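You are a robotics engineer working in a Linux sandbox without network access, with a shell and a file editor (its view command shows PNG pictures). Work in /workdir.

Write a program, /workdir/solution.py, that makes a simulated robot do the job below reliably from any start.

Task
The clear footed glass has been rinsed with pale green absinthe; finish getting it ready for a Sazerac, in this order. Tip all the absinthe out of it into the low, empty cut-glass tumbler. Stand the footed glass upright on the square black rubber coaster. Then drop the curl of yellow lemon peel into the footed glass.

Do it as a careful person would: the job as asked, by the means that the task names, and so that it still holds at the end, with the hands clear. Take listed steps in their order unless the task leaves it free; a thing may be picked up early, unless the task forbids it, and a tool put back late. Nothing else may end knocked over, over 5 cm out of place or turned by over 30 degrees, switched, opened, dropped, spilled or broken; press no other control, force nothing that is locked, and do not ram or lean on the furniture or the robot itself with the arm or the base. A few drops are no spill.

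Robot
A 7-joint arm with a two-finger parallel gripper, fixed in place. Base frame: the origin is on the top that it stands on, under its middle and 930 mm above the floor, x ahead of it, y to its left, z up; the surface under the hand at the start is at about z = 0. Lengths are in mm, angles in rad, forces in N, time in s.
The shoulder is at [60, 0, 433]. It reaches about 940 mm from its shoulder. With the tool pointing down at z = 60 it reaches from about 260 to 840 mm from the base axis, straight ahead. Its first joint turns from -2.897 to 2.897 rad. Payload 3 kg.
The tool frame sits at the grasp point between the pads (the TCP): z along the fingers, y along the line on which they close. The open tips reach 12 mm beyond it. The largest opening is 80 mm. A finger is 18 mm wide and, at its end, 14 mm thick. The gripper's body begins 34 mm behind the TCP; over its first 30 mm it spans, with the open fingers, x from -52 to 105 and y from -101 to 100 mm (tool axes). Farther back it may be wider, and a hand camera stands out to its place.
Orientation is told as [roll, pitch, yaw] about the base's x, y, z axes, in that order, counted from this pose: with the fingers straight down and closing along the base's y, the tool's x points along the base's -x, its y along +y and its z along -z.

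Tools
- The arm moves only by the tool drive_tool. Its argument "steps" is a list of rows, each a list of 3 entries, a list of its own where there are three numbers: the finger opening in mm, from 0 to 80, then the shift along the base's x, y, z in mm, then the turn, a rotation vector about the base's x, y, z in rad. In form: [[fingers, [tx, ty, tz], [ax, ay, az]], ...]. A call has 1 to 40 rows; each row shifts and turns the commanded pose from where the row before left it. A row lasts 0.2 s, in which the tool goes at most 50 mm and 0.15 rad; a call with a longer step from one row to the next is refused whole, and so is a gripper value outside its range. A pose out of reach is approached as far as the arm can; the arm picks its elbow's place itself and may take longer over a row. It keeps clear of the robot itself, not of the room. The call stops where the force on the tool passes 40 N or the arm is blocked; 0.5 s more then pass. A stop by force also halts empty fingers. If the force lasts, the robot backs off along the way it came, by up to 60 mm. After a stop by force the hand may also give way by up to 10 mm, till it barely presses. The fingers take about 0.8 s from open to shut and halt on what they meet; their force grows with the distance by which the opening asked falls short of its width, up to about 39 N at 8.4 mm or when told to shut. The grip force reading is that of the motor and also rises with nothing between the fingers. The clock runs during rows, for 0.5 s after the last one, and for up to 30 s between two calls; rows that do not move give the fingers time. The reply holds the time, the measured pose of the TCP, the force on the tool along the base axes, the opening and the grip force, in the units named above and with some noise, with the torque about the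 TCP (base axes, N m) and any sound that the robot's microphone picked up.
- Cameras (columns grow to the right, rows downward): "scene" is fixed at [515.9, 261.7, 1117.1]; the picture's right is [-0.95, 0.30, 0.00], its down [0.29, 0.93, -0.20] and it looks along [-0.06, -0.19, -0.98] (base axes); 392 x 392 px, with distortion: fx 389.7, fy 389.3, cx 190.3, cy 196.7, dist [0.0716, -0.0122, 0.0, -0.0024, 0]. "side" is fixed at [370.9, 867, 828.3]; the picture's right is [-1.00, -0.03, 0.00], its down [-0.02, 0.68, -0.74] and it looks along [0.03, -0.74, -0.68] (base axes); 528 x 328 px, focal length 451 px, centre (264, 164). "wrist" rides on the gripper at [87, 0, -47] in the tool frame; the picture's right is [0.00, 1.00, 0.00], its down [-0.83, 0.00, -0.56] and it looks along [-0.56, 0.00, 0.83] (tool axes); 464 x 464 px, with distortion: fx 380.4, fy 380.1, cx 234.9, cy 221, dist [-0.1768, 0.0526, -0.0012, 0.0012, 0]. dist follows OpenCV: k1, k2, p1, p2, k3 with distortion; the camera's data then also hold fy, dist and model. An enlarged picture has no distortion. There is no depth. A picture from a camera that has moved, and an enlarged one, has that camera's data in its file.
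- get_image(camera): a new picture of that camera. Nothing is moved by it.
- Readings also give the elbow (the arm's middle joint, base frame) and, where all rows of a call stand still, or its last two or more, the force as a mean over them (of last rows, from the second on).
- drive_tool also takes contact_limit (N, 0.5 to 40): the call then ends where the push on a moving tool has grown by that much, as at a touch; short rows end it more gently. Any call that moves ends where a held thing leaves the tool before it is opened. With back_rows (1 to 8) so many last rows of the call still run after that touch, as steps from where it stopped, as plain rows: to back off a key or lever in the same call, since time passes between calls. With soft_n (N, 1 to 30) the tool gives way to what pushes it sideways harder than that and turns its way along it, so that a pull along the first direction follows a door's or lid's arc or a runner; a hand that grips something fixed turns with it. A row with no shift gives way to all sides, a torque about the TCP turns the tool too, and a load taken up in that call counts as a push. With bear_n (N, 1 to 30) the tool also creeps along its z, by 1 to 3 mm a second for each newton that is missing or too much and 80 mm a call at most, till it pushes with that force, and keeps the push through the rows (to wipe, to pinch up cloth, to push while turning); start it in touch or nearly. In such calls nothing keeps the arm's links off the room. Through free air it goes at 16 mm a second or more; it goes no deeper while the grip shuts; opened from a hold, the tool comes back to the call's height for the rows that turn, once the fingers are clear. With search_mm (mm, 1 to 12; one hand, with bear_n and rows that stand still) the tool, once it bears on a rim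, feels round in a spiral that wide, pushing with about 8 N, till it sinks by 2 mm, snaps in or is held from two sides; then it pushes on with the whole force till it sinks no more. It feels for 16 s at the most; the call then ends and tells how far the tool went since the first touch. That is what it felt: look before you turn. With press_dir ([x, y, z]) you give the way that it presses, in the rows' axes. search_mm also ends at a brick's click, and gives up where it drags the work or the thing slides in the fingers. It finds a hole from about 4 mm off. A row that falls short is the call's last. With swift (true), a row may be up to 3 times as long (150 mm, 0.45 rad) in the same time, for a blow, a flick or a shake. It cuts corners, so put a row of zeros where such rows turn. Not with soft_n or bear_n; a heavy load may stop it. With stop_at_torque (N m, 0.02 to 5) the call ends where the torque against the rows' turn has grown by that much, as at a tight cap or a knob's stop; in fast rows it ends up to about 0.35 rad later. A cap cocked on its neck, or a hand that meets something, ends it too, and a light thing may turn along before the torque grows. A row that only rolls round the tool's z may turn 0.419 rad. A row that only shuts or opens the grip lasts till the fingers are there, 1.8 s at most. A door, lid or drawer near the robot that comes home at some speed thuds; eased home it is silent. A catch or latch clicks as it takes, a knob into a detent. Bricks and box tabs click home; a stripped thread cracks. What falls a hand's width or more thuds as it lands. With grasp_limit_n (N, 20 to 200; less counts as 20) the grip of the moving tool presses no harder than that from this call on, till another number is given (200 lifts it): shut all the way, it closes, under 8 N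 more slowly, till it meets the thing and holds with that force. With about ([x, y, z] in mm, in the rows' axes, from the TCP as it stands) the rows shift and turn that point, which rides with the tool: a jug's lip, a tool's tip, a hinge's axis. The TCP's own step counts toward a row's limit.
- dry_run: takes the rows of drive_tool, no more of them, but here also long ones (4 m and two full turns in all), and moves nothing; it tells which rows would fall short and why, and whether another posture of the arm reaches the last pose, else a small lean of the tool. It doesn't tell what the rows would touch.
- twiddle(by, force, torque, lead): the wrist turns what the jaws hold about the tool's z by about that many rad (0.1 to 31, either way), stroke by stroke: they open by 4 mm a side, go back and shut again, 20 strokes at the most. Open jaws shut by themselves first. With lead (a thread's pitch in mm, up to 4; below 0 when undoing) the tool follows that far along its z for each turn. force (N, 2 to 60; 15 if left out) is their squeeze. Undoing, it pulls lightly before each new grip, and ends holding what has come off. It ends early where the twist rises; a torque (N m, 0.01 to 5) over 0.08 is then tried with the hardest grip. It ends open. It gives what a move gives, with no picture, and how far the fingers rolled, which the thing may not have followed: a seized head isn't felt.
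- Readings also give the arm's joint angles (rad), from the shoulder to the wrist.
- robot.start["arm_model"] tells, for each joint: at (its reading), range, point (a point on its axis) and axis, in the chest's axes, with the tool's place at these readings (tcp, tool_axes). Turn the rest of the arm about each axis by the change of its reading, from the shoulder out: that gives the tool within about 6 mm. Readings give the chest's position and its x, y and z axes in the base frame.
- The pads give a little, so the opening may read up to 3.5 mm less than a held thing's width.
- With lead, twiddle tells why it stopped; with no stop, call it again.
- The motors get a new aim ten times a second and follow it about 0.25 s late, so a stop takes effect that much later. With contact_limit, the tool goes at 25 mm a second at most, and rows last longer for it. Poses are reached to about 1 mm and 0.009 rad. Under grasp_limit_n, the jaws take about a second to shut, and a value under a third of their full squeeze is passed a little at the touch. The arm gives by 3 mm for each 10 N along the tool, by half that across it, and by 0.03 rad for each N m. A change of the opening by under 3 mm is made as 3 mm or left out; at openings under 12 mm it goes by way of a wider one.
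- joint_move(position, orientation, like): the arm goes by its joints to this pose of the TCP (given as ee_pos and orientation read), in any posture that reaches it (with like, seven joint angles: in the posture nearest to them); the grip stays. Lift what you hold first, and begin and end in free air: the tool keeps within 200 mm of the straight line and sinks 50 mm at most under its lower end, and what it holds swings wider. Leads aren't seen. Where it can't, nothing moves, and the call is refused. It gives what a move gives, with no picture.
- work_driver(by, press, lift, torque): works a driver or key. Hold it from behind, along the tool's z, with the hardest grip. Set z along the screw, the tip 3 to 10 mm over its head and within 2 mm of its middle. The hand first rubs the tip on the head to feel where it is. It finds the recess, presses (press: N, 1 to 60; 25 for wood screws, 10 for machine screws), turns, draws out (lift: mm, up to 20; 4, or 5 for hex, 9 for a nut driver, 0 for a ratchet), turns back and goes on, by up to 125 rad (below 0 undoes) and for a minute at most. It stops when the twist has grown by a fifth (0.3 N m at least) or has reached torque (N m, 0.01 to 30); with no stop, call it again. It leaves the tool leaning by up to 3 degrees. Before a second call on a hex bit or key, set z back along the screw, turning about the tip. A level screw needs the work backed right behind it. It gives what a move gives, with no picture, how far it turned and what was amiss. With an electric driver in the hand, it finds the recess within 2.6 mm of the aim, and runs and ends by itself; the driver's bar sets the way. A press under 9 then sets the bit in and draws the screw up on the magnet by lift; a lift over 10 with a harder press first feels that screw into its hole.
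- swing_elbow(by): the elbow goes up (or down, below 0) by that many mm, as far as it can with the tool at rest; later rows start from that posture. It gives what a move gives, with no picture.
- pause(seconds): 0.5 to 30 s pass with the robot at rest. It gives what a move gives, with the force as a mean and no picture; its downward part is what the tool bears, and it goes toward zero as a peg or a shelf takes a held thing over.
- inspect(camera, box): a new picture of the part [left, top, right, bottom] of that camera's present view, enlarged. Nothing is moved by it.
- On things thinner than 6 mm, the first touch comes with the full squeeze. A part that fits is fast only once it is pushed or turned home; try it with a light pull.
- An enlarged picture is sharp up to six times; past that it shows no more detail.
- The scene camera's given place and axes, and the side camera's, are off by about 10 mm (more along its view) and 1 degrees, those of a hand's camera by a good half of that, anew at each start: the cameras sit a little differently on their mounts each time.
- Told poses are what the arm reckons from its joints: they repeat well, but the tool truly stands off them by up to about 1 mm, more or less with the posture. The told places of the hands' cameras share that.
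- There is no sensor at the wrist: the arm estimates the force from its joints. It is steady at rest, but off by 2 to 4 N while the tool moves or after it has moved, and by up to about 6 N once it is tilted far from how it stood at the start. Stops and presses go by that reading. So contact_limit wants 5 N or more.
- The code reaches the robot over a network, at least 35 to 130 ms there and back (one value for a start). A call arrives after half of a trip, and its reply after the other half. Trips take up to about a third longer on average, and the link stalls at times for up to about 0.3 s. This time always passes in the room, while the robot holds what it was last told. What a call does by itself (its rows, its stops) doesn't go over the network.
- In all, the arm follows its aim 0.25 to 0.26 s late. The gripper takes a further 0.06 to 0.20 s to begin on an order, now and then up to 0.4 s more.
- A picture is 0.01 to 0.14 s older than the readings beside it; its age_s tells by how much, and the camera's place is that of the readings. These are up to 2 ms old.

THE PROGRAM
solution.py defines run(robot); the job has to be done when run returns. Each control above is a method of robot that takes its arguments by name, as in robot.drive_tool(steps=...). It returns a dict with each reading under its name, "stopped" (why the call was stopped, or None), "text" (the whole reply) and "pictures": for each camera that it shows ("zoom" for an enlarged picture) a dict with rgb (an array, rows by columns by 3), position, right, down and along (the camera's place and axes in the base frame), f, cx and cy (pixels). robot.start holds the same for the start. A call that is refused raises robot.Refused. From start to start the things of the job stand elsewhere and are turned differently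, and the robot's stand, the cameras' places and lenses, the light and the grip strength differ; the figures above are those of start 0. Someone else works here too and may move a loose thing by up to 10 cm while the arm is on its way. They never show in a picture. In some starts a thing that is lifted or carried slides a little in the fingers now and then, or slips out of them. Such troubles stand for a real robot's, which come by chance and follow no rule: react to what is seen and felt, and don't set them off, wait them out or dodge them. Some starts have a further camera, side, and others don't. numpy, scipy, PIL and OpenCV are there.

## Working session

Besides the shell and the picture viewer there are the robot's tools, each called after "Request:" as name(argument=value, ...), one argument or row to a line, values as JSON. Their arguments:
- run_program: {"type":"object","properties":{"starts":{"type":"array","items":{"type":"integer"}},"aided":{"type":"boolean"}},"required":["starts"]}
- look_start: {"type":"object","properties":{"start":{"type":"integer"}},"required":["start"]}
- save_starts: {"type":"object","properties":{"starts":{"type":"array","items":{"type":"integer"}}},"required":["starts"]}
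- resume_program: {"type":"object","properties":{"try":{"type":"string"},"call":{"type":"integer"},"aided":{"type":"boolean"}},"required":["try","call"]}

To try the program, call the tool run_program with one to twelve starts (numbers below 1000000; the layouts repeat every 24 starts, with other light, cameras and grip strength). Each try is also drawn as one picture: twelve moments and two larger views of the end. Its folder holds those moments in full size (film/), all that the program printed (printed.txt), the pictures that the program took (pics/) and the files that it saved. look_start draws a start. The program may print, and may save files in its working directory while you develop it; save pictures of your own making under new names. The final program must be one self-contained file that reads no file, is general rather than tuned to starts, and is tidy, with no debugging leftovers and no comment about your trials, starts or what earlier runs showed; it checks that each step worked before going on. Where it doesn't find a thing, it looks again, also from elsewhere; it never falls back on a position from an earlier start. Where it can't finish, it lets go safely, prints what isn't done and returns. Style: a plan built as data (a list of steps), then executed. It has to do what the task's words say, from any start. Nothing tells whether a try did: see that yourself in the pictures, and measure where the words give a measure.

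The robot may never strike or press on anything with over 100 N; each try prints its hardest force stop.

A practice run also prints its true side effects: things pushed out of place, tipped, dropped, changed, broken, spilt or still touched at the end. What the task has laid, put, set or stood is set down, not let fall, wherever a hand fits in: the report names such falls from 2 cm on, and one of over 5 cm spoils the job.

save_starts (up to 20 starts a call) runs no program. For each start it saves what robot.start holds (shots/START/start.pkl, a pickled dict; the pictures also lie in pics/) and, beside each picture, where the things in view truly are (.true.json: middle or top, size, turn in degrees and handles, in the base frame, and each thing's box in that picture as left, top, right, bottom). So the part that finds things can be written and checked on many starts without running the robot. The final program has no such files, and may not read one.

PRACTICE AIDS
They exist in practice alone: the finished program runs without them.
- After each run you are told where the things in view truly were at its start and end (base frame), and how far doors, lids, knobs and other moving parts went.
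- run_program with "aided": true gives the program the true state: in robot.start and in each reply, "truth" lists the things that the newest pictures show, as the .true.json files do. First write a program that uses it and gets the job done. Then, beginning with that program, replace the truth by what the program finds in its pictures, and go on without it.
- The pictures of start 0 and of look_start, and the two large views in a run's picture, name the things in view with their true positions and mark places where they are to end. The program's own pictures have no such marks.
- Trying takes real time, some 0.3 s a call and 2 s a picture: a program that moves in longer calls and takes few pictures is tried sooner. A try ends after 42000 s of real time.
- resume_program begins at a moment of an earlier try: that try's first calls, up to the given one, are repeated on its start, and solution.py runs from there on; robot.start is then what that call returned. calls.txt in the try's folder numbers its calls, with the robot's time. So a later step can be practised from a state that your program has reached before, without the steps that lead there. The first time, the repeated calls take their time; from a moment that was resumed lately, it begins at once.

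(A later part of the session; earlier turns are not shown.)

View /workdir/pics/m.png

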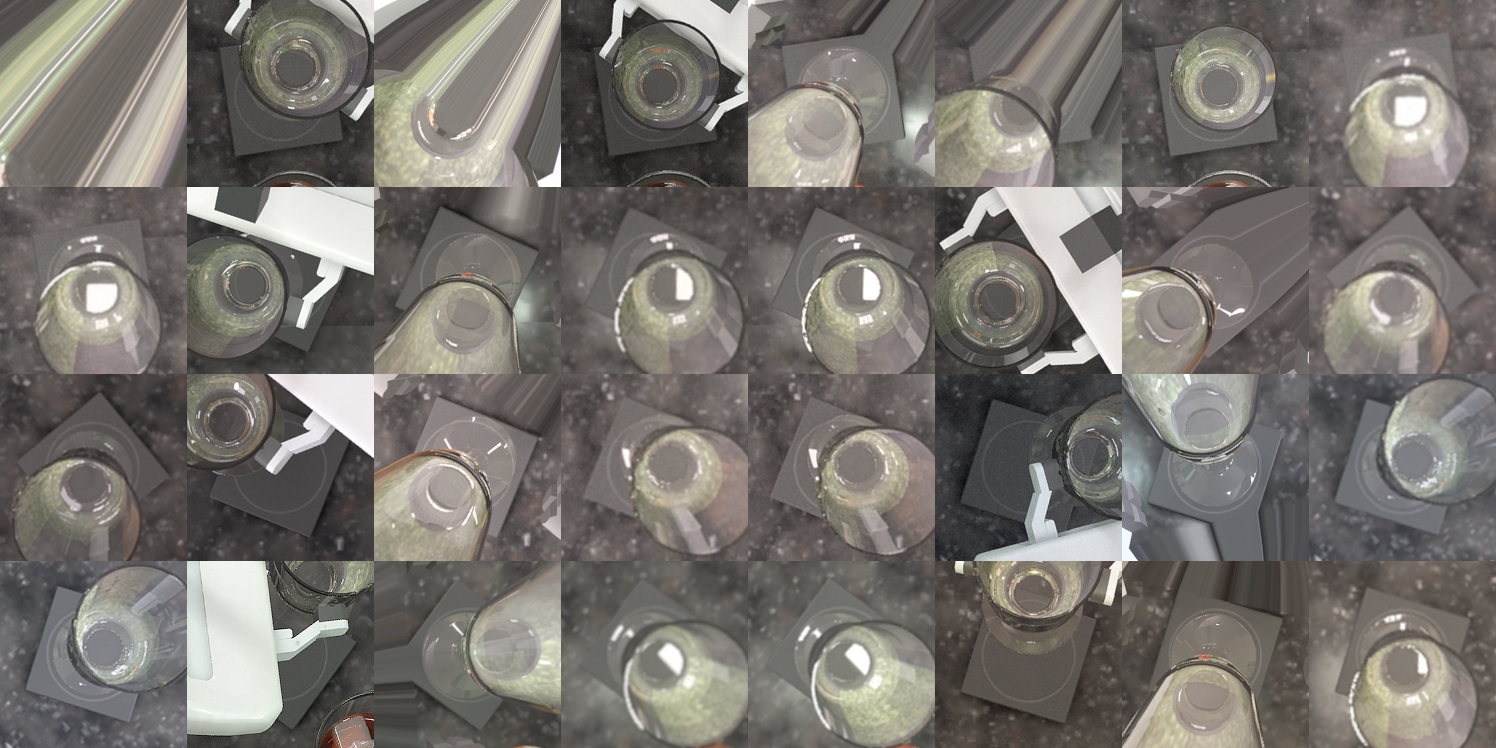

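View /workdir/pics/h.png

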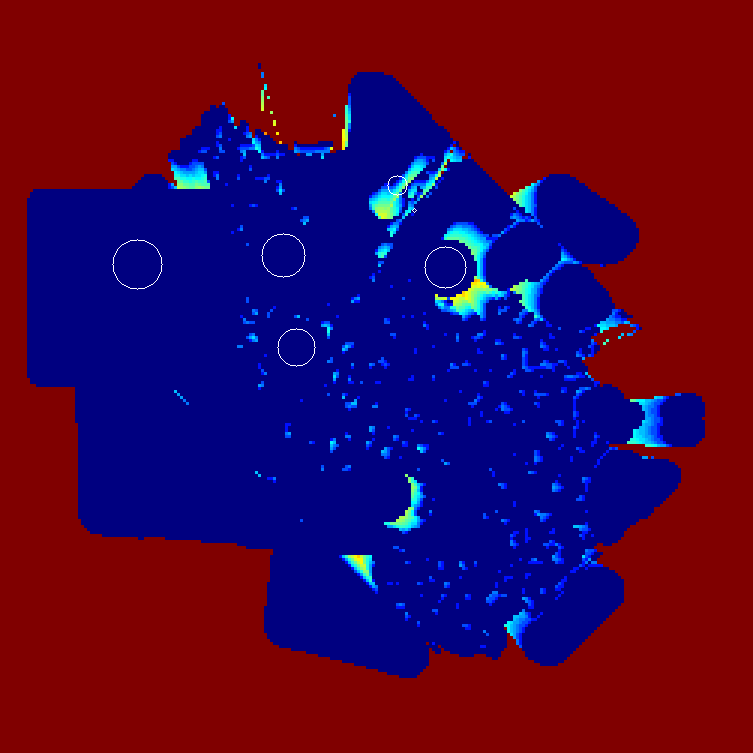

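```bash
cd /workdir; ls; ls dev; wc -l dev/*.py; cat dev/vis.py
```

```text
dev
pics
runs
shots
solution.py
start0
summ.py
__pycache__
arm.py
body.py
collect1.py
data.py
dev_solution.py
exp_peel.py
grips.py
hx.py
job.py
kin.py
logged.py
mont.py
plan.py
rim.py
room.py
show.py
tplan.py
vis.py
  224 dev/arm.py
  159 dev/body.py
   30 dev/collect1.py
   15 dev/data.py
    3 dev/dev_solution.py
   20 dev/exp_peel.py
   17 dev/grips.py
   45 dev/hx.py
  230 dev/job.py
   45 dev/kin.py
   36 dev/logged.py
   12 dev/mont.py
  257 dev/plan.py
   11 dev/rim.py
   22 dev/room.py
   11 dev/show.py
   26 dev/tplan.py
  328 dev/vis.py
 1491 total
from collections import namedtuple

import cv2
import numpy as np
from scipy import ndimage, optimize
from scipy.spatial.transform import Rotation as Rot


# The ring by which a thing is found (its height, its radii, the votes it needs) and the cylinder that holds the thing.
Thing = namedtuple("Thing", "name level inner outer votes radius top")
GLASS = Thing("footed glass", 115.0, 36.2, 38.6, 0.5, 38.5, 116.0)
EMPTY_GLASS = Thing("emptied glass", 119.0, 36.2, 38.6, 0.5, 38.5, 120.0)
TUMBLER = Thing("tumbler", 82.0, 33.8, 37.0, 0.38, 38.0, 83.0)
COASTER = Thing("coaster", 4.0, 35.5, 37.5, 0.38, 50.0, 4.0)
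PEEL = Thing("lemon peel", 13.0, 0.0, 0.0, 0.0, 20.0, 21.0)
MIXER = Thing("mixing glass", 148.0, 39.5, 42.5, 0.45, 43.0, 149.0)


def blur(image, sigma):
    return cv2.GaussianBlur(image, (0, 0), sigma)


class Grid:
    """A level square of cells; rows go with y, columns with x."""

    def __init__(self, centre, half, cell):
        self.cell, self.size = cell, 2 * int(half / cell) + 1
        self.centre = np.asarray(centre, float)[:2]
        self.corner = self.centre - cell * (self.size // 2)

    def place(self, column, row):
        return self.corner + self.cell * np.stack([column, row], -1)

    def points(self, z):
        xy = self.place(*np.meshgrid(np.arange(self.size), np.arange(self.size)))
        return np.dstack([xy, np.full(xy.shape[:2], z)]).astype(np.float32)

    def distance(self, xy):
        return np.linalg.norm(self.points(0)[..., :2] - np.asarray(xy)[:2], axis=-1)


class Picture:
    """A picture with its camera model; `mount` corrects the camera's told place and axes."""

    def __init__(self, data, mount):
        self.rgb, self.mount = np.asarray(data["rgb"]), mount
        self.told_place = np.array(data["position"], float)
        self.told_axes = Rot.from_matrix(np.array([data["right"], data["down"], data["along"]]).T).as_matrix()
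        self.focal = np.array([data["f"], data.get("fy", data["f"])], float)
        self.centre = np.array([data["cx"], data["cy"]], float) - 0.5
        self.dist = np.array(data.get("dist", np.zeros(5)), float)
        self.free = np.ones(self.rgb.shape[:2], np.uint8)

    def hide(self, centres, radii):
        """Marks what lies behind these spheres as not seen."""
        place, axes = self.pose()
        for pixel, depth, radius in zip(self.project(centres)[0], (centres - place) @ axes[:, 2], radii):
            if depth > 2 * radius:
                cv2.circle(self.free, tuple(map(int, pixel)), int(1.15 * radius * self.focal[0] / depth) + 1, 0, -1)
        return self

    def pose(self, mount=None):
        mount = self.mount if mount is None else mount
        return self.told_place + self.told_axes @ mount[:3], self.told_axes @ Rot.from_rotvec(mount[3:]).as_matrix()

    def project(self, points):
        """Pixels of base-frame points, and whether they are in the picture."""
        place, axes = self.pose()
        local = (points - place.astype(points.dtype)) @ axes.astype(points.dtype)
        depth = np.maximum(local[..., 2], 1.0)
        x, y = np.clip(local[..., 0] / depth, -1, 1), np.clip(local[..., 1] / depth, -1, 1)
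        if self.dist.any():
            k1, k2, p1, p2, k3 = map(float, self.dist)
            r = x * x + y * y
            gain = 1 + r * (k1 + r * (k2 + r * k3))
            x, y = x * gain + 2 * p1 * x * y + p2 * (r + 2 * x * x), y * gain + p1 * (r + 2 * y * y) + 2 * p2 * x * y
        u, v = x * self.focal[0] + self.centre[0], y * self.focal[1] + self.centre[1]
        height, width = self.rgb.shape[:2]
        inside = (local[..., 2] > 1) & (u >= 0) & (v >= 0) & (u <= width - 1) & (v <= height - 1)
        return np.stack([u, v], -1).astype(np.float32), inside

    def on_level(self, pixels, z):
        """Where the rays of these pixels meet the height z (for pictures with no distortion)."""
        place, axes = self.pose()
        flat = (np.asarray(pixels, float) - self.centre) / self.focal
        rays = np.concatenate([flat, np.ones_like(flat[..., :1])], -1) @ axes.T
        return place + rays * (z - place[2]) / rays[..., 2:]

    def sample(self, points):
        """Colours seen toward an array of points, and where they are valid."""
        pixels, inside = self.project(points)
        colour = cv2.remap(self.rgb.astype(np.float32), pixels, None, cv2.INTER_CUBIC, borderMode=cv2.BORDER_REPLICATE)
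        return colour, inside & (cv2.remap(self.free, pixels, None, cv2.INTER_NEAREST) > 0)


def speckle(picture, grid):
    """The counter's fine pattern as this picture shows it, with light and contrast evened out."""
    colour, valid = picture.sample(grid.points(0))
    grey = np.log(np.maximum(colour.mean(2), 0) + 20)
    band = blur(grey, 1.0) - blur(grey, 4.0)
    return band * valid, valid


def match_patches(first, second, reach, half=14, pitch=22):
    """Cells of one plan view, and where the same patch of pattern lies in another."""
    (a, valid_a), (b, valid_b) = first, second
    size = 2 * half + 1
    usable = ndimage.minimum_filter(valid_a & valid_b, size + 2)
    edge, pairs = half + reach, []
    for row in range(edge, a.shape[0] - edge, pitch):
        for column in range(edge, a.shape[1] - edge, pitch):
            if not usable[row, column]:
                continue
            patch = a[row - half:row + half + 1, column - half:column + half + 1]
            score = cv2.matchTemplate(b[row - edge:row + edge + 1, column - edge:column + edge + 1], patch, cv2.TM_CCOEFF_NORMED)
            _, best, _, (x, y) = cv2.minMaxLoc(score)
            if best > 0.7 and 0 < x < 2 * reach and 0 < y < 2 * reach:
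                dx, dy = peak_offset(score[y, x - 1:x + 2]), peak_offset(score[y - 1:y + 2, x])
                pairs.append([column, row, column + x - reach + dx, row + y - reach + dy])
    return np.array(pairs).reshape(-1, 4)


def peak_offset(three):
    return 0.5 * (three[0] - three[2]) / min(three[0] - 2 * three[1] + three[2], -1e-9)


def calibrate(pictures, centre):
    """Corrects the cameras' mounts so that all pictures agree on the counter's pattern."""
    grid = Grid(centre, 650, 1.4)
    mounts = list({id(p.mount): p.mount for p in pictures}.values())
    slot = [next(k for k, m in enumerate(mounts) if m is p.mount) for p in pictures]
    for reach, tolerance in ((32, 3.0), (4, 0.4)):
        plans = [speckle(p, grid) for p in pictures]
        links = []
        for i in range(len(pictures)):
            for j in range(i):
                found = match_patches(plans[i], plans[j], reach)
                if len(found) < 8:
                    continue
                ends = [grid.place(*found[:, k:k + 2].T) for k in (0, 2)]
                _, keep = cv2.findHomography(ends[0], ends[1], cv2.RANSAC, 1.0)
                if keep is None or keep.sum() < 8:
                    continue
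                rays = []
                for k, xy in zip((i, j), ends):
                    place, axes = pictures[k].pose()
                    xy = xy[keep[:, 0] > 0]
                    rays.append((np.c_[xy, np.zeros(len(xy))] - place) @ axes)
                links.append((i, j, *rays))

        def ground(k, rays, x):
            place, axes = pictures[k].pose(x[slot[k]])
            rays = rays @ axes.T
            return place[:2] - rays[:, :2] * place[2] / rays[:, 2:]

        def errors(x):
            x = x.reshape(-1, 6)
            gaps = [(ground(i, a, x) - ground(j, b, x)).ravel() for i, j, a, b in links]
            return np.concatenate(gaps + [(x / [10, 10, 10, 0.02, 0.02, 0.02]).ravel()])

        scale = np.tile([1, 1, 1, 0.002, 0.002, 0.002], len(mounts))
        fit = optimize.least_squares(errors, np.ravel(mounts), loss="soft_l1", f_scale=tolerance, x_scale=scale)
        for mount, value in zip(mounts, fit.x.reshape(-1, 6)):
            mount[:] = value
    return len(fit.fun) // 2, float(np.sqrt(np.mean(fit.fun ** 2)))


def join_tiles(tiles, whole):
    """One large picture from enlarged parts of a fixed camera's view, all exposed like the whole view."""
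    f = float(np.mean([t["f"] for t in tiles]))
    boxes = np.array([(np.r_[0, 0, t["rgb"].shape[1::-1]] - [t["cx"], t["cy"]] * 2) * f / t["f"] for t in tiles])
    low, high = boxes[:, :2].min(0), boxes[:, 2:].max(0)
    size = tuple(int(n) for n in high - low)
    rgb = np.zeros((size[1], size[0], 3), np.uint8)
    for tile, box in zip(tiles, boxes):
        part = Picture(tile, whole.mount)
        spots = np.dstack(np.meshgrid(*(np.linspace(4, n - 5, 60) for n in part.rgb.shape[1::-1])))
        points = part.on_level(spots, 0)
        gain = np.median((whole.sample(points)[0] + 1) / (part.sample(points)[0] + 1), (0, 1))
        k = f / tile["f"]
        warp = np.c_[k * np.eye(2), box[:2] - low + 0.5 * k - 0.5]
        inside = cv2.warpAffine(np.ones(part.rgb.shape[:2], np.uint8), warp, size, flags=cv2.INTER_NEAREST) > 0
        moved = cv2.warpAffine(part.rgb, warp, size, flags=cv2.INTER_CUBIC, borderMode=cv2.BORDER_REPLICATE)
        rgb[inside] = np.clip(moved[inside] * gain + 0.5, 0, 255)
    return Picture(dict(tiles[0], rgb=rgb, f=f, cx=-low[0], cy=-low[1]), whole.mount)


def line_field(colour, valid, smooth):
    """Direction of fine lines as a complex number of twice the angle; its size is how line-like a spot is."""
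    image = blur(np.log(np.maximum(colour, 0) + 25), 0.8)
    gx, gy = cv2.Sobel(image, -1, 1, 0), cv2.Sobel(image, -1, 0, 1)
    xx, yy, xy = (blur((a * b).sum(2), smooth) for a, b in ((gx, gx), (gy, gy), (gx, gy)))
    valid = ndimage.minimum_filter(valid, 7)
    floor = np.median((xx + yy)[valid]) if valid.any() else 1.0
    return (xx - yy + 2j * xy) / (xx + yy + 0.5 * floor + 1e-9) * valid


def ring_votes(field, cell, inner, outer):
    """For each cell, how well the lines round it follow a ring: 1 at best, about 0 for none."""
    reach = int(outer / cell) + 2
    y, x = np.mgrid[-reach:reach + 1, -reach:reach + 1] * cell
    radius = np.hypot(x, y)
    band = np.clip(np.minimum(radius - inner, outer - radius) / cell + 0.5, 0, 1)
    kernel = band * np.exp(2j * np.arctan2(y, x)) / band.sum()
    return sum(cv2.filter2D(np.ascontiguousarray(part(field), np.float32), -1, part(kernel).astype(np.float32), borderType=cv2.BORDER_CONSTANT)
               for part in (np.real, np.imag))


def tones(rgb):
    """Brightness, redness and yellowness, on a log scale."""
    log = np.log(np.maximum(rgb, 0) + 10)
    return np.stack([log.mean(-1), log[..., 0] - log[..., 1], log[..., 1] - log[..., 2]], -1)


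def counter_tone(picture):
    """The tones of the counter, which is the darkest wide surface in view."""
    small = tones(cv2.resize(picture.rgb, (60, 60), interpolation=cv2.INTER_AREA).astype(np.float32))
    return np.median(small[small[..., 0] <= np.percentile(small[..., 0], 35)], 0)


def disc(radius):
    return cv2.getStructuringElement(cv2.MORPH_ELLIPSE, (2 * int(radius) + 1,) * 2)


def wide_parts(mask, radius):
    return cv2.morphologyEx(mask.astype(np.uint8), cv2.MORPH_OPEN, disc(radius)) > 0


def bare_cells(pictures, grid):
    """For each picture, the cells toward which it sees nothing but the counter or the floor."""
    stony, floors, patterns = [], [], []
    for picture in pictures:
        colour, valid = picture.sample(grid.points(0))
        light, red, yellow = np.moveaxis(tones(blur(colour, 2)) - counter_tone(picture), -1, 0)
        around = cv2.resize(ndimage.median_filter(light[::8, ::8], 13), light.shape)
        stony.append(valid & (light < 1.0) & (light - around < 0.42) & (np.abs(red) < 0.09) & (np.abs(yellow) < 0.09))
        wooden = valid & (red > 0.07) & (red < 0.33) & (yellow > 0.5 * red) & (yellow < 1.7 * red) & (light < 1.3)
        floors.append(wide_parts(blur(wooden.astype(np.float32), 3) > 0.6, 45 / grid.cell))
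        band = speckle(picture, grid)[0]
        patterns.append(band / np.sqrt(blur(band * band, 4) + 1e-6))
    bare = []
    for i, picture in enumerate(pictures):
        matched, compared = np.zeros((2, grid.size, grid.size), bool)
        for j, other in enumerate(pictures):
            if min(picture.focal[0] / picture.told_place[2], other.focal[0] / other.told_place[2]) > 0.6 and i != j:
                compared |= stony[j]
                matched |= stony[j] & (blur(patterns[i] * patterns[j], 4) > 0.62)
        bare.append(stony[i] & matched | wide_parts(stony[i] & (matched | ~compared), 30 / grid.cell) | floors[i])
    return bare


def carve(pictures, grid, ceiling):
    """For each cell, the lowest height at which some picture looks through it onto bare ground."""
    ground = Grid(grid.centre, grid.cell * grid.size / 2, 1.5)
    heights = np.full((grid.size, grid.size), ceiling, np.float32)
    for picture, bare in zip(pictures, bare_cells(pictures, ground)):
        eye = picture.pose()[0]
        for z in np.arange(0, ceiling, grid.cell):
            cells = (eye[:2] + (grid.points(0)[..., :2] - eye[:2]) * eye[2] / (eye[2] - z) - ground.corner) / ground.cell
            through = cv2.remap(bare.astype(np.uint8), cells.astype(np.float32), None, cv2.INTER_NEAREST) > 0
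            heights[through] = np.minimum(heights[through], z)
    return heights


def looks_like(picture, thing, xy):
    """Whether colour and grain, in a ring's middle and round it, are those of the thing on the counter."""
    grid = Grid(xy, 75, 1.0)
    radius = grid.distance(xy)
    colour, valid = picture.sample(grid.points(0.4 * thing.level))
    middle, around = valid & (radius < 24), valid & (radius > 62)
    if min(middle.sum(), around.sum()) < 300:
        return False
    tone = tones(colour) - counter_tone(picture)
    grain = np.abs(blur(tone[..., 0], 1.0) - blur(tone[..., 0], 4.0))
    if not (-0.25 < np.percentile(tone[around, 0], 30) < 0.45 and 0.015 < np.median(grain[around]) < 0.08):
        return False
    light, red, yellow = np.median(tone[middle], 0)
    smooth = np.median(grain[middle]) < 0.35 * np.median(grain[around])
    grey = abs(red) < 0.08 and abs(yellow) < 0.08 and yellow - red < 0.1 and light < 0.85
    return {GLASS: yellow - red > 0.12 and red < 0,
            EMPTY_GLASS: red < 0.12,
            TUMBLER: grey and not smooth,
            COASTER: grey and smooth,
            MIXER: light > 0.5 and (red > 0.12 or light > 1.1)}[thing]


def rings(picture, thing, centre, half):
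    """Places within a square where the thing's ring shows, the best first."""
    grid = Grid(centre, half + thing.outer + 10, 0.8)
    votes = ring_votes(line_field(*picture.sample(grid.points(thing.level)), 2), grid.cell, thing.inner, thing.outer)
    rows, columns = np.nonzero((votes == ndimage.maximum_filter(votes, 31)) & (votes > thing.votes))
    for row, column in sorted(zip(rows, columns), key=lambda cell: -votes[cell]):
        if np.abs(grid.place(column, row) - grid.centre).max() <= half:
            yield grid.place(column + peak_offset(votes[row, column - 1:column + 2]),
                             row + peak_offset(votes[row - 1:row + 2, column]))


def lemon_yellow(colour, picture):
    """Yellow spots, with the glaring ones next to them."""
    light, red, yellow = np.moveaxis(tones(colour) - counter_tone(picture), -1, 0)
    sure = (yellow > 0.5) & (red > -0.15) & (red < 0.3 * yellow) & (light > 0.5)
    return ndimage.binary_dilation(wide_parts(sure, 1), iterations=20, mask=sure | (colour[..., :2].min(-1) > 235))


def yellow_patches(picture, level, centre, half):
    """Middles of the lemon-yellow patches that are about as large as the peel, the largest first."""
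    grid = Grid(centre, half + 25, 0.8)
    colour, valid = picture.sample(grid.points(level))
    yellow = lemon_yellow(colour, picture) & valid
    labels, count = ndimage.label(cv2.dilate(yellow.astype(np.uint8), disc(14)))
    hulls = [cv2.moments(cv2.convexHull(np.argwhere(yellow & (labels == k + 1))[:, ::-1].astype(np.float32))) for k in range(count)]
    return [grid.place(m["m10"] / m["m00"], m["m01"] / m["m00"]) for m in sorted(hulls, key=lambda m: -m["m00"])
            if 250 < m["m00"] * grid.cell ** 2 < 2200]


def sightings(picture, thing, centre, half):
    """Places within a square where the picture shows the thing, the likeliest first."""
    if thing is PEEL:
        return yellow_patches(picture, PEEL.level, centre, half)
    return [xy for xy in rings(picture, thing, centre, half) if looks_like(picture, thing, xy)]


def curl_direction(picture, xy):
    """The direction across the peel's arch in degrees: the one in which its shading changes."""
    grid = Grid(xy, 9, 0.5)
    shade = blur(picture.sample(grid.points(18))[0].sum(-1), 2)
    dy, dx = np.gradient(shade)
    return np.degrees(np.angle(((dx + 1j * dy) ** 2).sum()) / 2)
```

```bash
cd /workdir; cat dev/arm.py dev/plan.py
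```

```text
import itertools
from collections import namedtuple

import numpy as np
from scipy import ndimage
from scipy.spatial.transform import Rotation as Rot

from vis import *

# ---------------------------------------------------------------- poses (4 x 4 matrices, in any batch shape)

X, Y, Z = np.eye(3)


def vector(x, y, z):
    return np.stack(np.broadcast_arrays(x, y, z), -1).astype(float)


def shift(offset):
    offset = np.asarray(offset, float)
    pose = np.tile(np.eye(4), offset.shape[:-1] + (1, 1))
    pose[..., :3, 3] = offset
    return pose


def turn(rotation_vector):
    rotation_vector = np.asarray(rotation_vector, float)
    batch = rotation_vector.shape[:-1]
    pose = shift(np.zeros(batch + (3,)))
    pose[..., :3, :3] = Rot.from_rotvec(rotation_vector.reshape(-1, 3)).as_matrix().reshape(batch + (3, 3))
    return pose


def about(axis, degrees):
    return turn(np.radians(degrees)[..., None] * axis)


def turn_between(a, b):
    """The rotation vector, in base axes, that takes pose a's axes to pose b's."""
    change = b[..., :3, :3] @ np.swapaxes(a[..., :3, :3], -1, -2)
    return Rot.from_matrix(change.reshape(-1, 3, 3)).as_rotvec().reshape(change.shape[:-1])


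def place_of(pose):
    return pose[..., :3, 3]


def carried(pose, points):
    """Points given in a pose's own axes, in the base frame."""
    return np.asarray(points) @ np.swapaxes(pose[..., :3, :3], -1, -2) + place_of(pose)[..., None, :]


def bearing(point):
    """Direction of a point as seen from the shoulder, in degrees."""
    return np.degrees(np.arctan2(point[..., 1] - SHOULDER[1], point[..., 0] - SHOULDER[0]))


def blend(a, b, share):
    """The pose that lies a share of the straight way from a to b."""
    share = np.asarray(share, float)[..., None]
    place = place_of(a) + share * (place_of(b) - place_of(a))
    return shift(place) @ turn(share * turn_between(a, b)) @ shift(-place_of(a)) @ a


def line(a, b, count):
    """Poses on the straight way from a to b; they are counted along the axis before the matrices."""
    return blend(a[..., None, :, :], b[..., None, :, :], np.arange(1, count + 1) / count)


def chain(*paths):
    batch = np.broadcast_shapes(*(p.shape[:-3] for p in paths))
    return np.concatenate([np.broadcast_to(p, batch + p.shape[-3:]) for p in paths], -3)


def last(path):
    return path[..., -1, :, :]


# ---------------------------------------------------------------- the robot's shape

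SHOULDER = np.array([60.0, 0.0, 433.0])
POINTING_DOWN = about(Y, 180)
POINTING_LEVEL = about(Y, -90) @ about(X, 180)
CAMERA_ON_TOOL = shift([87, 0, -47]) @ about(Y, -34.2) @ about(Z, 90)
PLATE = np.array([[-198, -130, 62], [147, 216, 100]])
STAND_COLUMNS = [(-165, 168, 30, 1500), (0, 0, 125, 100), (60, 0, 85, 500), (-20, 0, 90, 240)]  # x, y, radius, top

# Spheres (x, y, z, radius) of the links after joints 3, 5, 6 and 7, from the shoulder, with all joints at zero.
LINK_SPHERES = {
    2: [(0, 0, 230, 62), (80, 45, 316, 62), (80, -45, 316, 62)],
    4: [(0, 0, 420, 62), (0, 0, 480, 60), (0, 50, 520, 50), (0, 82, 570, 34), (0, 90, 615, 36), (0, 88, 655, 42),
        (0, 55, 700, 55), (0, 82, 700, 52)],
    5: [(0, -5, 700, 52), (-45, 0, 700, 52), (-88, 0, 678, 50), (-88, 0, 715, 50), (-88, 0, 745, 48)],
    6: [(-88, 0, 775, 46), (-88, -50, 783, 27), (-88, -72, 783, 22), (-88, 55, 805, 14)],
}
# Spheres of the gripper's body and of the camera with its stalk, in the tool frame.
HAND_SPHERES = np.array(
    [(x, y, -47, 13) for x in (-9, 9) for y in range(-88, 89, 22)]
    + [(0, y, -76, 23) for y in (-80, -53, -26, 26, 53, 80)] + [(0, 0, -80, 31), (0, 95, -98, 12)]
    + [(-42, y, z, 11) for y in (-6, 6) for z in (-49, -66)]
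    + [(x, 0, -101 + 0.42 * x, 7) for x in (35, 50, 65, 78)]
    + [(*carried(CAMERA_ON_TOOL, [[x, y, z]])[0], 8) for x in (-7, 7) for y in (-7, 7) for z in (-9, -22)], float)


def finger_spheres(opening):
    return np.array([(0, side * (opening / 2 + out), z, radius)
                     for side in (-1, 1) for out, z, radius in ((6, 3, 9), (12, -14, 11), (14, -28, 12))], float)


class Arm:
    """Kinematics for many postures at once."""

    def __init__(self, start):
        model, chest = start["arm_model"], np.array(start["chest position"])
        self.rest = np.array(model["at"])
        self.low, self.high = np.array(model["range"]).T
        self.points = np.array(model["point"]) + chest
        self.axes = np.array(model["axis"]) / np.linalg.norm(model["axis"], axis=1, keepdims=True)
        self.tool = shift(model["tcp"] + chest) @ turn(Rot.from_matrix(np.array(model["tool_axes"]).T).as_rotvec())
        self.unfold = np.linalg.inv(self.links(np.zeros(7))) @ shift(SHOULDER)

    def links(self, joints):
        """How each link has moved from the rest posture."""
        moves = shift(self.points) @ turn((joints - self.rest)[..., None] * self.axes) @ shift(-self.points)
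        return np.stack(list(itertools.accumulate(np.moveaxis(moves, -3, 0), np.matmul)), -3)

    def pose(self, joints):
        return last(self.links(joints)) @ self.tool

    def elbow(self, joints):
        return carried(self.links(joints)[..., 2, :, :], self.points[3:4])[..., 0, :]

    def solve(self, joints, goal, rounds):
        """Joints that reach the goal with the least motion, as the robot itself picks them, and the miss in mm."""
        for done in range(rounds + 1):
            links = self.links(joints)
            pose = last(links) @ self.tool
            error = np.concatenate([(place_of(goal) - place_of(pose)) / 1000, turn_between(pose, goal)], -1)
            if done == rounds:
                return joints, np.linalg.norm(error * [1000, 1000, 1000, 200, 200, 200], axis=-1)
            axes = (links[..., :3, :3] @ self.axes[..., None])[..., 0]
            points = (links[..., :3, :3] @ self.points[..., None])[..., 0] + place_of(links)
            effect = np.concatenate([np.cross(axes, place_of(pose)[..., None, :] - points) / 1000, axes], -1)
            square = np.swapaxes(effect, -1, -2) @ effect + 2e-4 * np.eye(6)
            step = (effect @ np.linalg.solve(square, error[..., None]))[..., 0]
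            step *= 0.4 / np.maximum(np.abs(step).max(-1, keepdims=True), 0.4)
            joints = np.clip(joints + step, self.low + 0.02, self.high - 0.02)

    def track(self, joints, path):
        """The postures along a path of tool poses, and the worst miss."""
        postures, worst = [], 0.0
        for goal in np.moveaxis(path, -3, 0):
            joints, miss = self.solve(joints, goal, 3)
            postures.append(joints)
            worst = np.maximum(worst, miss)
        return np.stack(postures, -2), worst

    def spheres(self, joints, extra):
        """Centres and radii of the spheres of links, hand and further ones that ride with the tool."""
        links = self.links(joints)
        groups = [(links[..., k, :, :] @ self.unfold[k], np.array(s, float)) for k, s in LINK_SPHERES.items()]
        groups += [(last(links) @ self.tool, s) for s in (HAND_SPHERES, extra)]
        return np.concatenate([carried(pose, s[:, :3]) for pose, s in groups], -2), np.concatenate([s[:, 3] for _, s in groups])


# ---------------------------------------------------------------- the room

UNKNOWN_HEIGHT = 300.0


def outside(across, up):
    """Distance from a solid, given how far a point lies beyond its sides and beyond its top."""
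    return np.hypot(np.maximum(across, 0), np.maximum(up, 0)) + np.minimum(np.maximum(across, up), 0)


def column_distance(points, x, y, radius, top):
    return outside(np.hypot(points[..., 0] - x, points[..., 1] - y) - radius, points[..., 2] - top)


def stand_distance(points):
    beyond = np.abs(points - PLATE.mean(0)) - np.ptp(PLATE, axis=0) / 2
    plate = outside(outside(beyond[..., 0], beyond[..., 1]), beyond[..., 2])
    return np.min([plate] + [column_distance(points, *column) for column in STAND_COLUMNS], 0)


class Room:
    """What the arm has to keep clear of: the things of the job, and a height map of everything else."""

    def __init__(self):
        self.places, self.grid, self.field = {}, None, None

    def map_clutter(self, pictures):
        places = np.array(list(self.places.values()))
        grid = Grid((places.min(0) + places.max(0)) / 2, 750, 6)
        heights = carve(pictures, grid, UNKNOWN_HEIGHT)
        explained = stand_distance(grid.points(80)) < 25
        for thing, xy in self.places.items():
            explained |= grid.distance(xy) < thing.radius + 15
        blobs, count = ndimage.label((heights > 0) & ~explained)
        for blob in (blobs == k for k in np.unique(blobs[ndimage.binary_dilation(explained)]) if k):
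            explained |= blob & (blob.sum() * grid.cell ** 2 < 3000)
        heights[explained] = 0
        self.set_heights(grid, heights)

    def set_heights(self, grid, heights):
        self.heights = heights
        levels = grid.cell * (np.arange(int((UNKNOWN_HEIGHT + 60) / grid.cell)) + 0.5)
        solid = levels < heights[..., None]
        distance = ndimage.distance_transform_edt(~solid) - 0.5
        self.grid, self.field = grid, (grid.cell * distance).astype(np.float32)

    def clutter_distance(self, points):
        if self.field is None:
            return points[..., 2] - UNKNOWN_HEIGHT
        cells = (points - np.r_[self.grid.corner, self.grid.cell / 2]) / self.grid.cell
        distance = ndimage.map_coordinates(self.field, np.moveaxis(cells[..., [1, 0, 2]], -1, 0), order=1, mode="nearest")
        return np.maximum(distance, points[..., 2] - UNKNOWN_HEIGHT)

    def gaps(self, centres, radii, touching=()):
        """Room round each sphere. A gap to something whose place is well known counts double."""
        known = [stand_distance(centres)]
        known += [column_distance(centres, *xy, thing.radius, thing.top)
                  for thing, xy in self.places.items() if thing not in touching]
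        return np.minimum(2 * (np.min(known, 0) - radii), self.clutter_distance(centres) - radii)
from arm import *

# ---------------------------------------------------------------- paths

GLASS_GRIP = shift([-6, 0, 76]) @ POINTING_LEVEL  # the tool as seen from the middle of the glass's foot
GLASS_PROFILE = [(0, 34), (52, 31), (85, 35), (116, 38.5)]  # height, radius
STAND_OFF = 55.0
HOVER_HEIGHT = 110.0
CARRY_HEIGHT = 175.0
POUR_SKEW = 25.0
# Tilt of the glass, how far its lip is short of the tumbler's middle, and the lip's height.
POUR_PROFILE = np.array([(0, 60, GLASS.top + CARRY_HEIGHT), (5, 56, 235), (12, 50, 195), (24, 38, 168), (36, 27, 145), (46, 20, 131),
                         (55, 15, 122), (63, 12, 117), (70, 11, 113), (78, 9, 109), (86, 7, 106), (95, 5, 104), (105, 2, 104),
                         (115, 0, 106)], float)
PEEL_OPENING, PEEL_GRIP = 52.0, 12.0
DROP_HEIGHT = EMPTY_GLASS.top + 19
LOOK_HEIGHT = 440.0
NO_WAY = 1000.0

# A leg is a path of tool poses, the spheres that ride with the tool on it, and the things that these may touch.
Leg = namedtuple("Leg", "path load touching")
# A stage offers ways, one in each row, with a handicap each; `legs` makes the legs for start poses and ways.
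Stage = namedtuple("Stage", "ways handicap legs")


def options(*ranges):
    """All combinations of the ranges' values, one in each row."""
    return np.array(list(itertools.product(*ranges)), float)


def glass_spheres(grip):
    """The fingers and points on the glass that they hold, in the tool frame."""
    angle = np.radians(np.arange(0, 360, 40))
    points = np.concatenate([vector(r * np.cos(angle), r * np.sin(angle), z) for z, r in GLASS_PROFILE])
    return np.r_[finger_spheres(70), np.c_[carried(np.linalg.inv(grip), points), np.zeros(len(points))]]


def raised(pose, by):
    return shift(vector(0, 0, by)) @ pose


def backed(pose, by):
    return pose @ shift(vector(0, 0, -np.asarray(by)))


def facing(pose):
    """The direction in which a pose's x axis points, in degrees."""
    return np.degrees(np.arctan2(pose[..., 1, 0], pose[..., 0, 0]))


def upright(xy, z, direction):
    return shift(vector(xy[..., 0], xy[..., 1], z)) @ about(Z, direction)


def carry_path(glass, goal, swing):
    """The upright glass's way round the shoulder to a goal, on which it turns by about `swing` more than its bearing."""
    ends = [place_of(glass)[..., None, :], place_of(goal)[..., None, :]]
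    share = np.linspace(0, 1, 13)
    angle = (1 - share) * bearing(ends[0]) + share * bearing(ends[1])
    radius = sum(w * np.linalg.norm((end - SHOULDER)[..., :2], axis=-1) for w, end in zip((1 - share, share), ends))
    xy = SHOULDER[:2] + radius[..., None] * np.stack([np.cos(np.radians(angle)), np.sin(np.radians(angle))], -1)
    total = swing + angle[..., -1] - angle[..., 0]
    total = total + (facing(goal) - facing(glass) - total + 180) % 360 - 180
    across = upright(xy, CARRY_HEIGHT, facing(glass)[..., None] + share * total[..., None])
    return chain(line(glass, across[..., 0, :, :], 2), across[..., 1:, :, :])


def swung(glass, xy, swing):
    """The direction that the glass faces at xy after a carry with this swing."""
    return facing(glass) + bearing(xy) - bearing(place_of(glass)) + swing


def pick_legs(grasp):
    """To the hover before the glass, down, in, and up with the glass."""
    ready, fingers = backed(grasp, STAND_OFF), finger_spheres(80)
    hover = raised(backed(ready, 25), HOVER_HEIGHT)
    return [Leg(hover[..., None, :, :], fingers, ()), Leg(line(hover, ready, 4), fingers, ()),
            Leg(line(ready, grasp, 2), fingers, (GLASS,)), Leg(line(grasp, raised(grasp, CARRY_HEIGHT), 4), fingers, (GLASS,))]


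def pick_stage(xy):
    ways = options(np.arange(-180, 180, 10))
    return Stage(ways, np.zeros(len(ways)), lambda _, way: pick_legs(upright(xy, 0, bearing(xy) + way[..., 0]) @ GLASS_GRIP))


def tipping(xy, direction, side):
    """Poses of the glass as it tips to one side and a little forward, with its lip over the mouth of the tumbler at xy."""
    tilt, short, lip = POUR_PROFILE.T
    direction, side = np.asarray(direction)[..., None], np.asarray(side)[..., None]
    return (upright(xy, lip, direction - side * POUR_SKEW) @ shift(vector(0, -side * short, 0)) @ about(X, -side * tilt)
            @ shift(vector(0, -side * GLASS.radius, -GLASS.top)) @ about(Z, side * POUR_SKEW))


def pour_stage(grip, xy):
    def legs(pose, way):
        glass, load = pose @ np.linalg.inv(grip), glass_spheres(grip)
        tipped = tipping(xy, swung(glass, xy, way[..., 0]), way[..., 1])
        return [Leg(carry_path(glass, tipped[..., 0, :, :], way[..., 0]) @ grip, load, (GLASS,)),
                Leg(tipped[..., 1:, :, :] @ grip, load, (GLASS,)), Leg(tipped[..., -2::-2, :, :] @ grip, load, (GLASS,))]

    ways = options(np.arange(-200, 201, 20), (-1, 1))
    return Stage(ways, np.abs(ways[:, 0]) / 500, legs)


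def set_down_legs(glass, grip):
    """Down till the glass stands in this pose, away from it with open fingers, and up."""
    away = glass @ shift([-STAND_OFF, 0, 0]) @ grip
    return [Leg(line(raised(glass, CARRY_HEIGHT - COASTER.top), glass, 4) @ grip, finger_spheres(70), (GLASS,)),
            Leg(line(glass @ grip, away, 2), finger_spheres(80), (GLASS,)),
            Leg(line(away, raised(away, HOVER_HEIGHT), 3), finger_spheres(80), (GLASS,))]


def place_stage(grip, xy):
    def legs(pose, way):
        glass = pose @ np.linalg.inv(grip)
        standing = upright(xy, COASTER.top, swung(glass, xy, way[..., 0]))
        return [Leg(carry_path(glass, standing, way[..., 0]) @ grip, glass_spheres(grip), (GLASS,))] + set_down_legs(standing, grip)

    ways = options(np.arange(-200, 201, 8))
    return Stage(ways, np.abs(ways[:, 0]) / 500, legs)


def leaning(xy, z, direction, tilt):
    """The tool pointing down at a point, or leaning with its camera on top."""
    return upright(xy, z, direction) @ POINTING_DOWN @ about(Y, tilt)


def pinch_pose(xy, way):
    """The tool at the peel, its fingertips just clear of the counter."""
    direction, tilt = way[..., 0], way[..., 1]
    return leaning(xy, 2.5 + 12 * np.cos(np.radians(tilt)) + 8.5 * np.sin(np.radians(tilt)), direction, tilt)


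def pinch_legs(pinch):
    """To the hover over the peel, near to it, onto it, and back."""
    hover, near, fingers = backed(pinch, 150), backed(pinch, 50), finger_spheres(PEEL_OPENING)
    return [Leg(hover[..., None, :, :], fingers, ()), Leg(line(hover, near, 3), fingers, ()),
            Leg(line(near, pinch, 2), fingers, (PEEL, COASTER)), Leg(line(pinch, hover, 3), fingers, (PEEL, COASTER))]


def pinch_stage(xy, across):
    ways = options(across + np.arange(0, 360, 10), (0, 15, 30, 42, 52))
    handicap = ways[:, 1] / 40 + 1.5 * np.cos(np.radians(ways[:, 0] - across)) ** 2
    return Stage(ways, handicap, lambda _, way: pinch_legs(pinch_pose(xy, way)))


def drop_legs(drop):
    """To the hover over the glass, down to its rim, and back."""
    hover = raised(drop, 100)
    return [Leg(hover[..., None, :, :], finger_spheres(40), (PEEL,)), Leg(line(hover, drop, 3), finger_spheres(40), (PEEL,)),
            Leg(line(drop, hover, 2), finger_spheres(40), (PEEL,))]


def drop_stage(xy):
    ways = options(np.arange(0, 360, 15), (0, 15, 30))
    return Stage(ways, ways[:, 1] / 30, lambda _, way: drop_legs(leaning(xy, DROP_HEIGHT, way[..., 0], way[..., 1])))


def look_pose(xy, aside, spin):
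    """The tool, high over everything, with its camera looking at xy from one side."""
    frame = upright(SHOULDER, LOOK_HEIGHT, bearing(xy))
    eye = carried(frame, [[np.clip(np.linalg.norm(xy - SHOULDER[:2]) - 90, 300, 500), aside, 0]])[0]
    along = np.r_[xy, 40] - eye
    along -= frame[:3, 0] * min(along @ frame[:3, 0] + 40, 0)
    camera = Rot.align_vectors([along / np.linalg.norm(along), (frame @ about(Z, spin))[:3, 0]], [Z, Y], [np.inf, 1])[0]
    return shift(eye) @ turn(camera.as_rotvec()) @ np.linalg.inv(CAMERA_ON_TOOL)


def best_of(cost, groups, count):
    """The cheapest drivable entries, the best one of each group only."""
    order = np.argsort(cost)
    order = order[cost[order] < NO_WAY]
    _, firsts = np.unique(groups[order], axis=0, return_index=True)
    return order[np.sort(firsts)][:count]


class Planner:
    """Rates and picks ways for the arm: lower is better, and NO_WAY or more can't be driven."""

    def __init__(self, arm, room):
        self.arm, self.room = arm, room

    def gap(self, joints, load, touching=()):
        centres, radii = self.arm.spheres(joints, load)
        gaps = self.room.gaps(centres, radii, touching)
        body = len(radii) - len(load)
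        above = 2 * (centres[..., :body, 2] - radii[:body])
        return np.minimum(gaps.min(-1), above.min(-1))

    def strain(self, joints, load, touching=()):
        """The cost of postures: nearness to things and to joint limits, and an elbow that is low or far back."""
        gap = self.gap(joints, load, touching)
        spare = np.minimum(joints - self.arm.low, self.arm.high - joints).min(-1)
        elbow = self.arm.elbow(joints)
        cost = 10 * np.exp(-np.maximum(gap, -20) / 14) + 5 * np.exp(-spare / 0.12)
        cost += (np.maximum(600 - elbow[..., 2], 0) / 200) ** 2 + (np.maximum(-0.3 - joints[..., 1], 0) / 0.3) ** 2
        return cost + NO_WAY * ((gap < 0) | (spare < 0.04))

    def rate(self, joints, legs):
        """The cost of driving the legs from these postures, and the postures at the end."""
        cost, joints = np.zeros(len(joints)), joints.copy()
        for leg in legs:
            live = cost < NO_WAY
            if live.any():
                postures, miss = self.arm.track(joints[live], np.broadcast_to(leg.path, live.shape + leg.path.shape[-3:])[live])
                travel = np.abs(np.diff(postures, axis=1, prepend=joints[live, None])).max(-1)
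                part = 0.15 * travel.sum(1) + NO_WAY * ((miss > 1.5) | (travel.max(1) > 0.7))
                part[part < NO_WAY] += self.strain(postures[part < NO_WAY], leg.load, leg.touching).max(1, initial=0)
                cost[live] += part
                joints[live] = postures[:, -1]
        return cost, joints

    def postures(self, poses):
        """Postures that reach the poses, with the elbow and wrist in several places, and which pose each reaches."""
        seeds = options(range(len(poses)), (-0.9, -0.45, 0, 0.45, 0.9), (-2, 0, 2))
        index, swivel, wrist = seeds[:, 0].astype(int), seeds[:, 1], seeds[:, 2]
        goal = poses[index]
        joints = np.tile([0, 0.5, 0, 2.2, 0, 1.3, 0], (len(seeds), 1))
        joints[:, 0], joints[:, 2], joints[:, 4] = np.radians(bearing(place_of(backed(goal, 200)))) + swivel, -swivel, wrist
        seeded = self.arm.pose(joints)
        joints[:, 6] = (np.sum(seeded[:, :3, 2] * turn_between(seeded, goal), -1) + 3.9) % (2 * np.pi) - 3.9
        joints, miss = self.arm.solve(np.clip(joints, self.arm.low, self.arm.high), goal, 25)
        keep = best_of(miss + NO_WAY * (miss > 0.5), np.c_[index, np.round(joints / 0.4)], len(joints))
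        return joints[keep], index[keep]

    def routes(self, stages, joints=None):
        """Start postures and ways for the first stage from which all stages can be driven, the best first.

        With no joints given, the arm may start in any posture at the first stage's first pose."""
        first = stages[0]
        if joints is None:
            starts, ways = self.postures(first.legs(None, first.ways)[0].path[:, 0])
        else:
            starts, ways = np.tile(joints, (len(first.ways), 1)), np.arange(len(first.ways))
        cost, ends = self.rate(starts, first.legs(self.arm.pose(starts), first.ways[ways]))
        cost, origin = cost + first.handicap[ways], np.arange(len(starts))
        for stage in stages[1:]:
            kept = best_of(cost, np.round(ends[:, [0, 2, 4, 6]] / 0.45), 24)
            if not len(kept):
                return []
            before, way = options(kept, range(len(stage.ways))).astype(int).T
            more, ends = self.rate(ends[before], stage.legs(self.arm.pose(ends[before]), stage.ways[way]))
            cost, origin = cost[before] + more + stage.handicap[way], origin[before]
        return [(starts[k], first.ways[ways[k]], c) for k, c in zip(origin[best_of(cost, origin, 6)], cost[best_of(cost, origin, 6)])]

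    def transits(self, start, goal, load, touching):
        """Joint paths between two postures, straight or by way of two others, the best first."""
        noise = np.random.default_rng(0).normal(0, 1, (240, 2, 7)) * np.linspace(0, 0.5, 240)[:, None, None]
        noise[..., 1] -= np.abs(noise[..., 0])
        vias = np.clip(start + np.array([[0.25], [0.75]]) * (goal - start) + noise, self.arm.low + 0.1, self.arm.high - 0.1)
        corners = np.concatenate([np.tile(start, (240, 1, 1)), vias, np.tile(goal, (240, 1, 1))], 1)
        steps = np.diff(corners, axis=1)
        fine = (corners[:, :3, None] + steps[:, :, None] * np.linspace(0.1, 1, 10)[:, None]).reshape(240, -1, 7)
        strain = self.strain(fine, load, touching)
        cost = strain.max(1) + 2 * strain.mean(1) + np.linalg.norm(steps, axis=-1).sum(1)
        cost += 6 * np.exp(-self.gap(fine[:, 3:-4], load, touching).min(1) / 35)
        return [corners[k] if k else corners[0, ::3] for k in np.argsort(cost)[:5] if strain[k].max() < NO_WAY]
```

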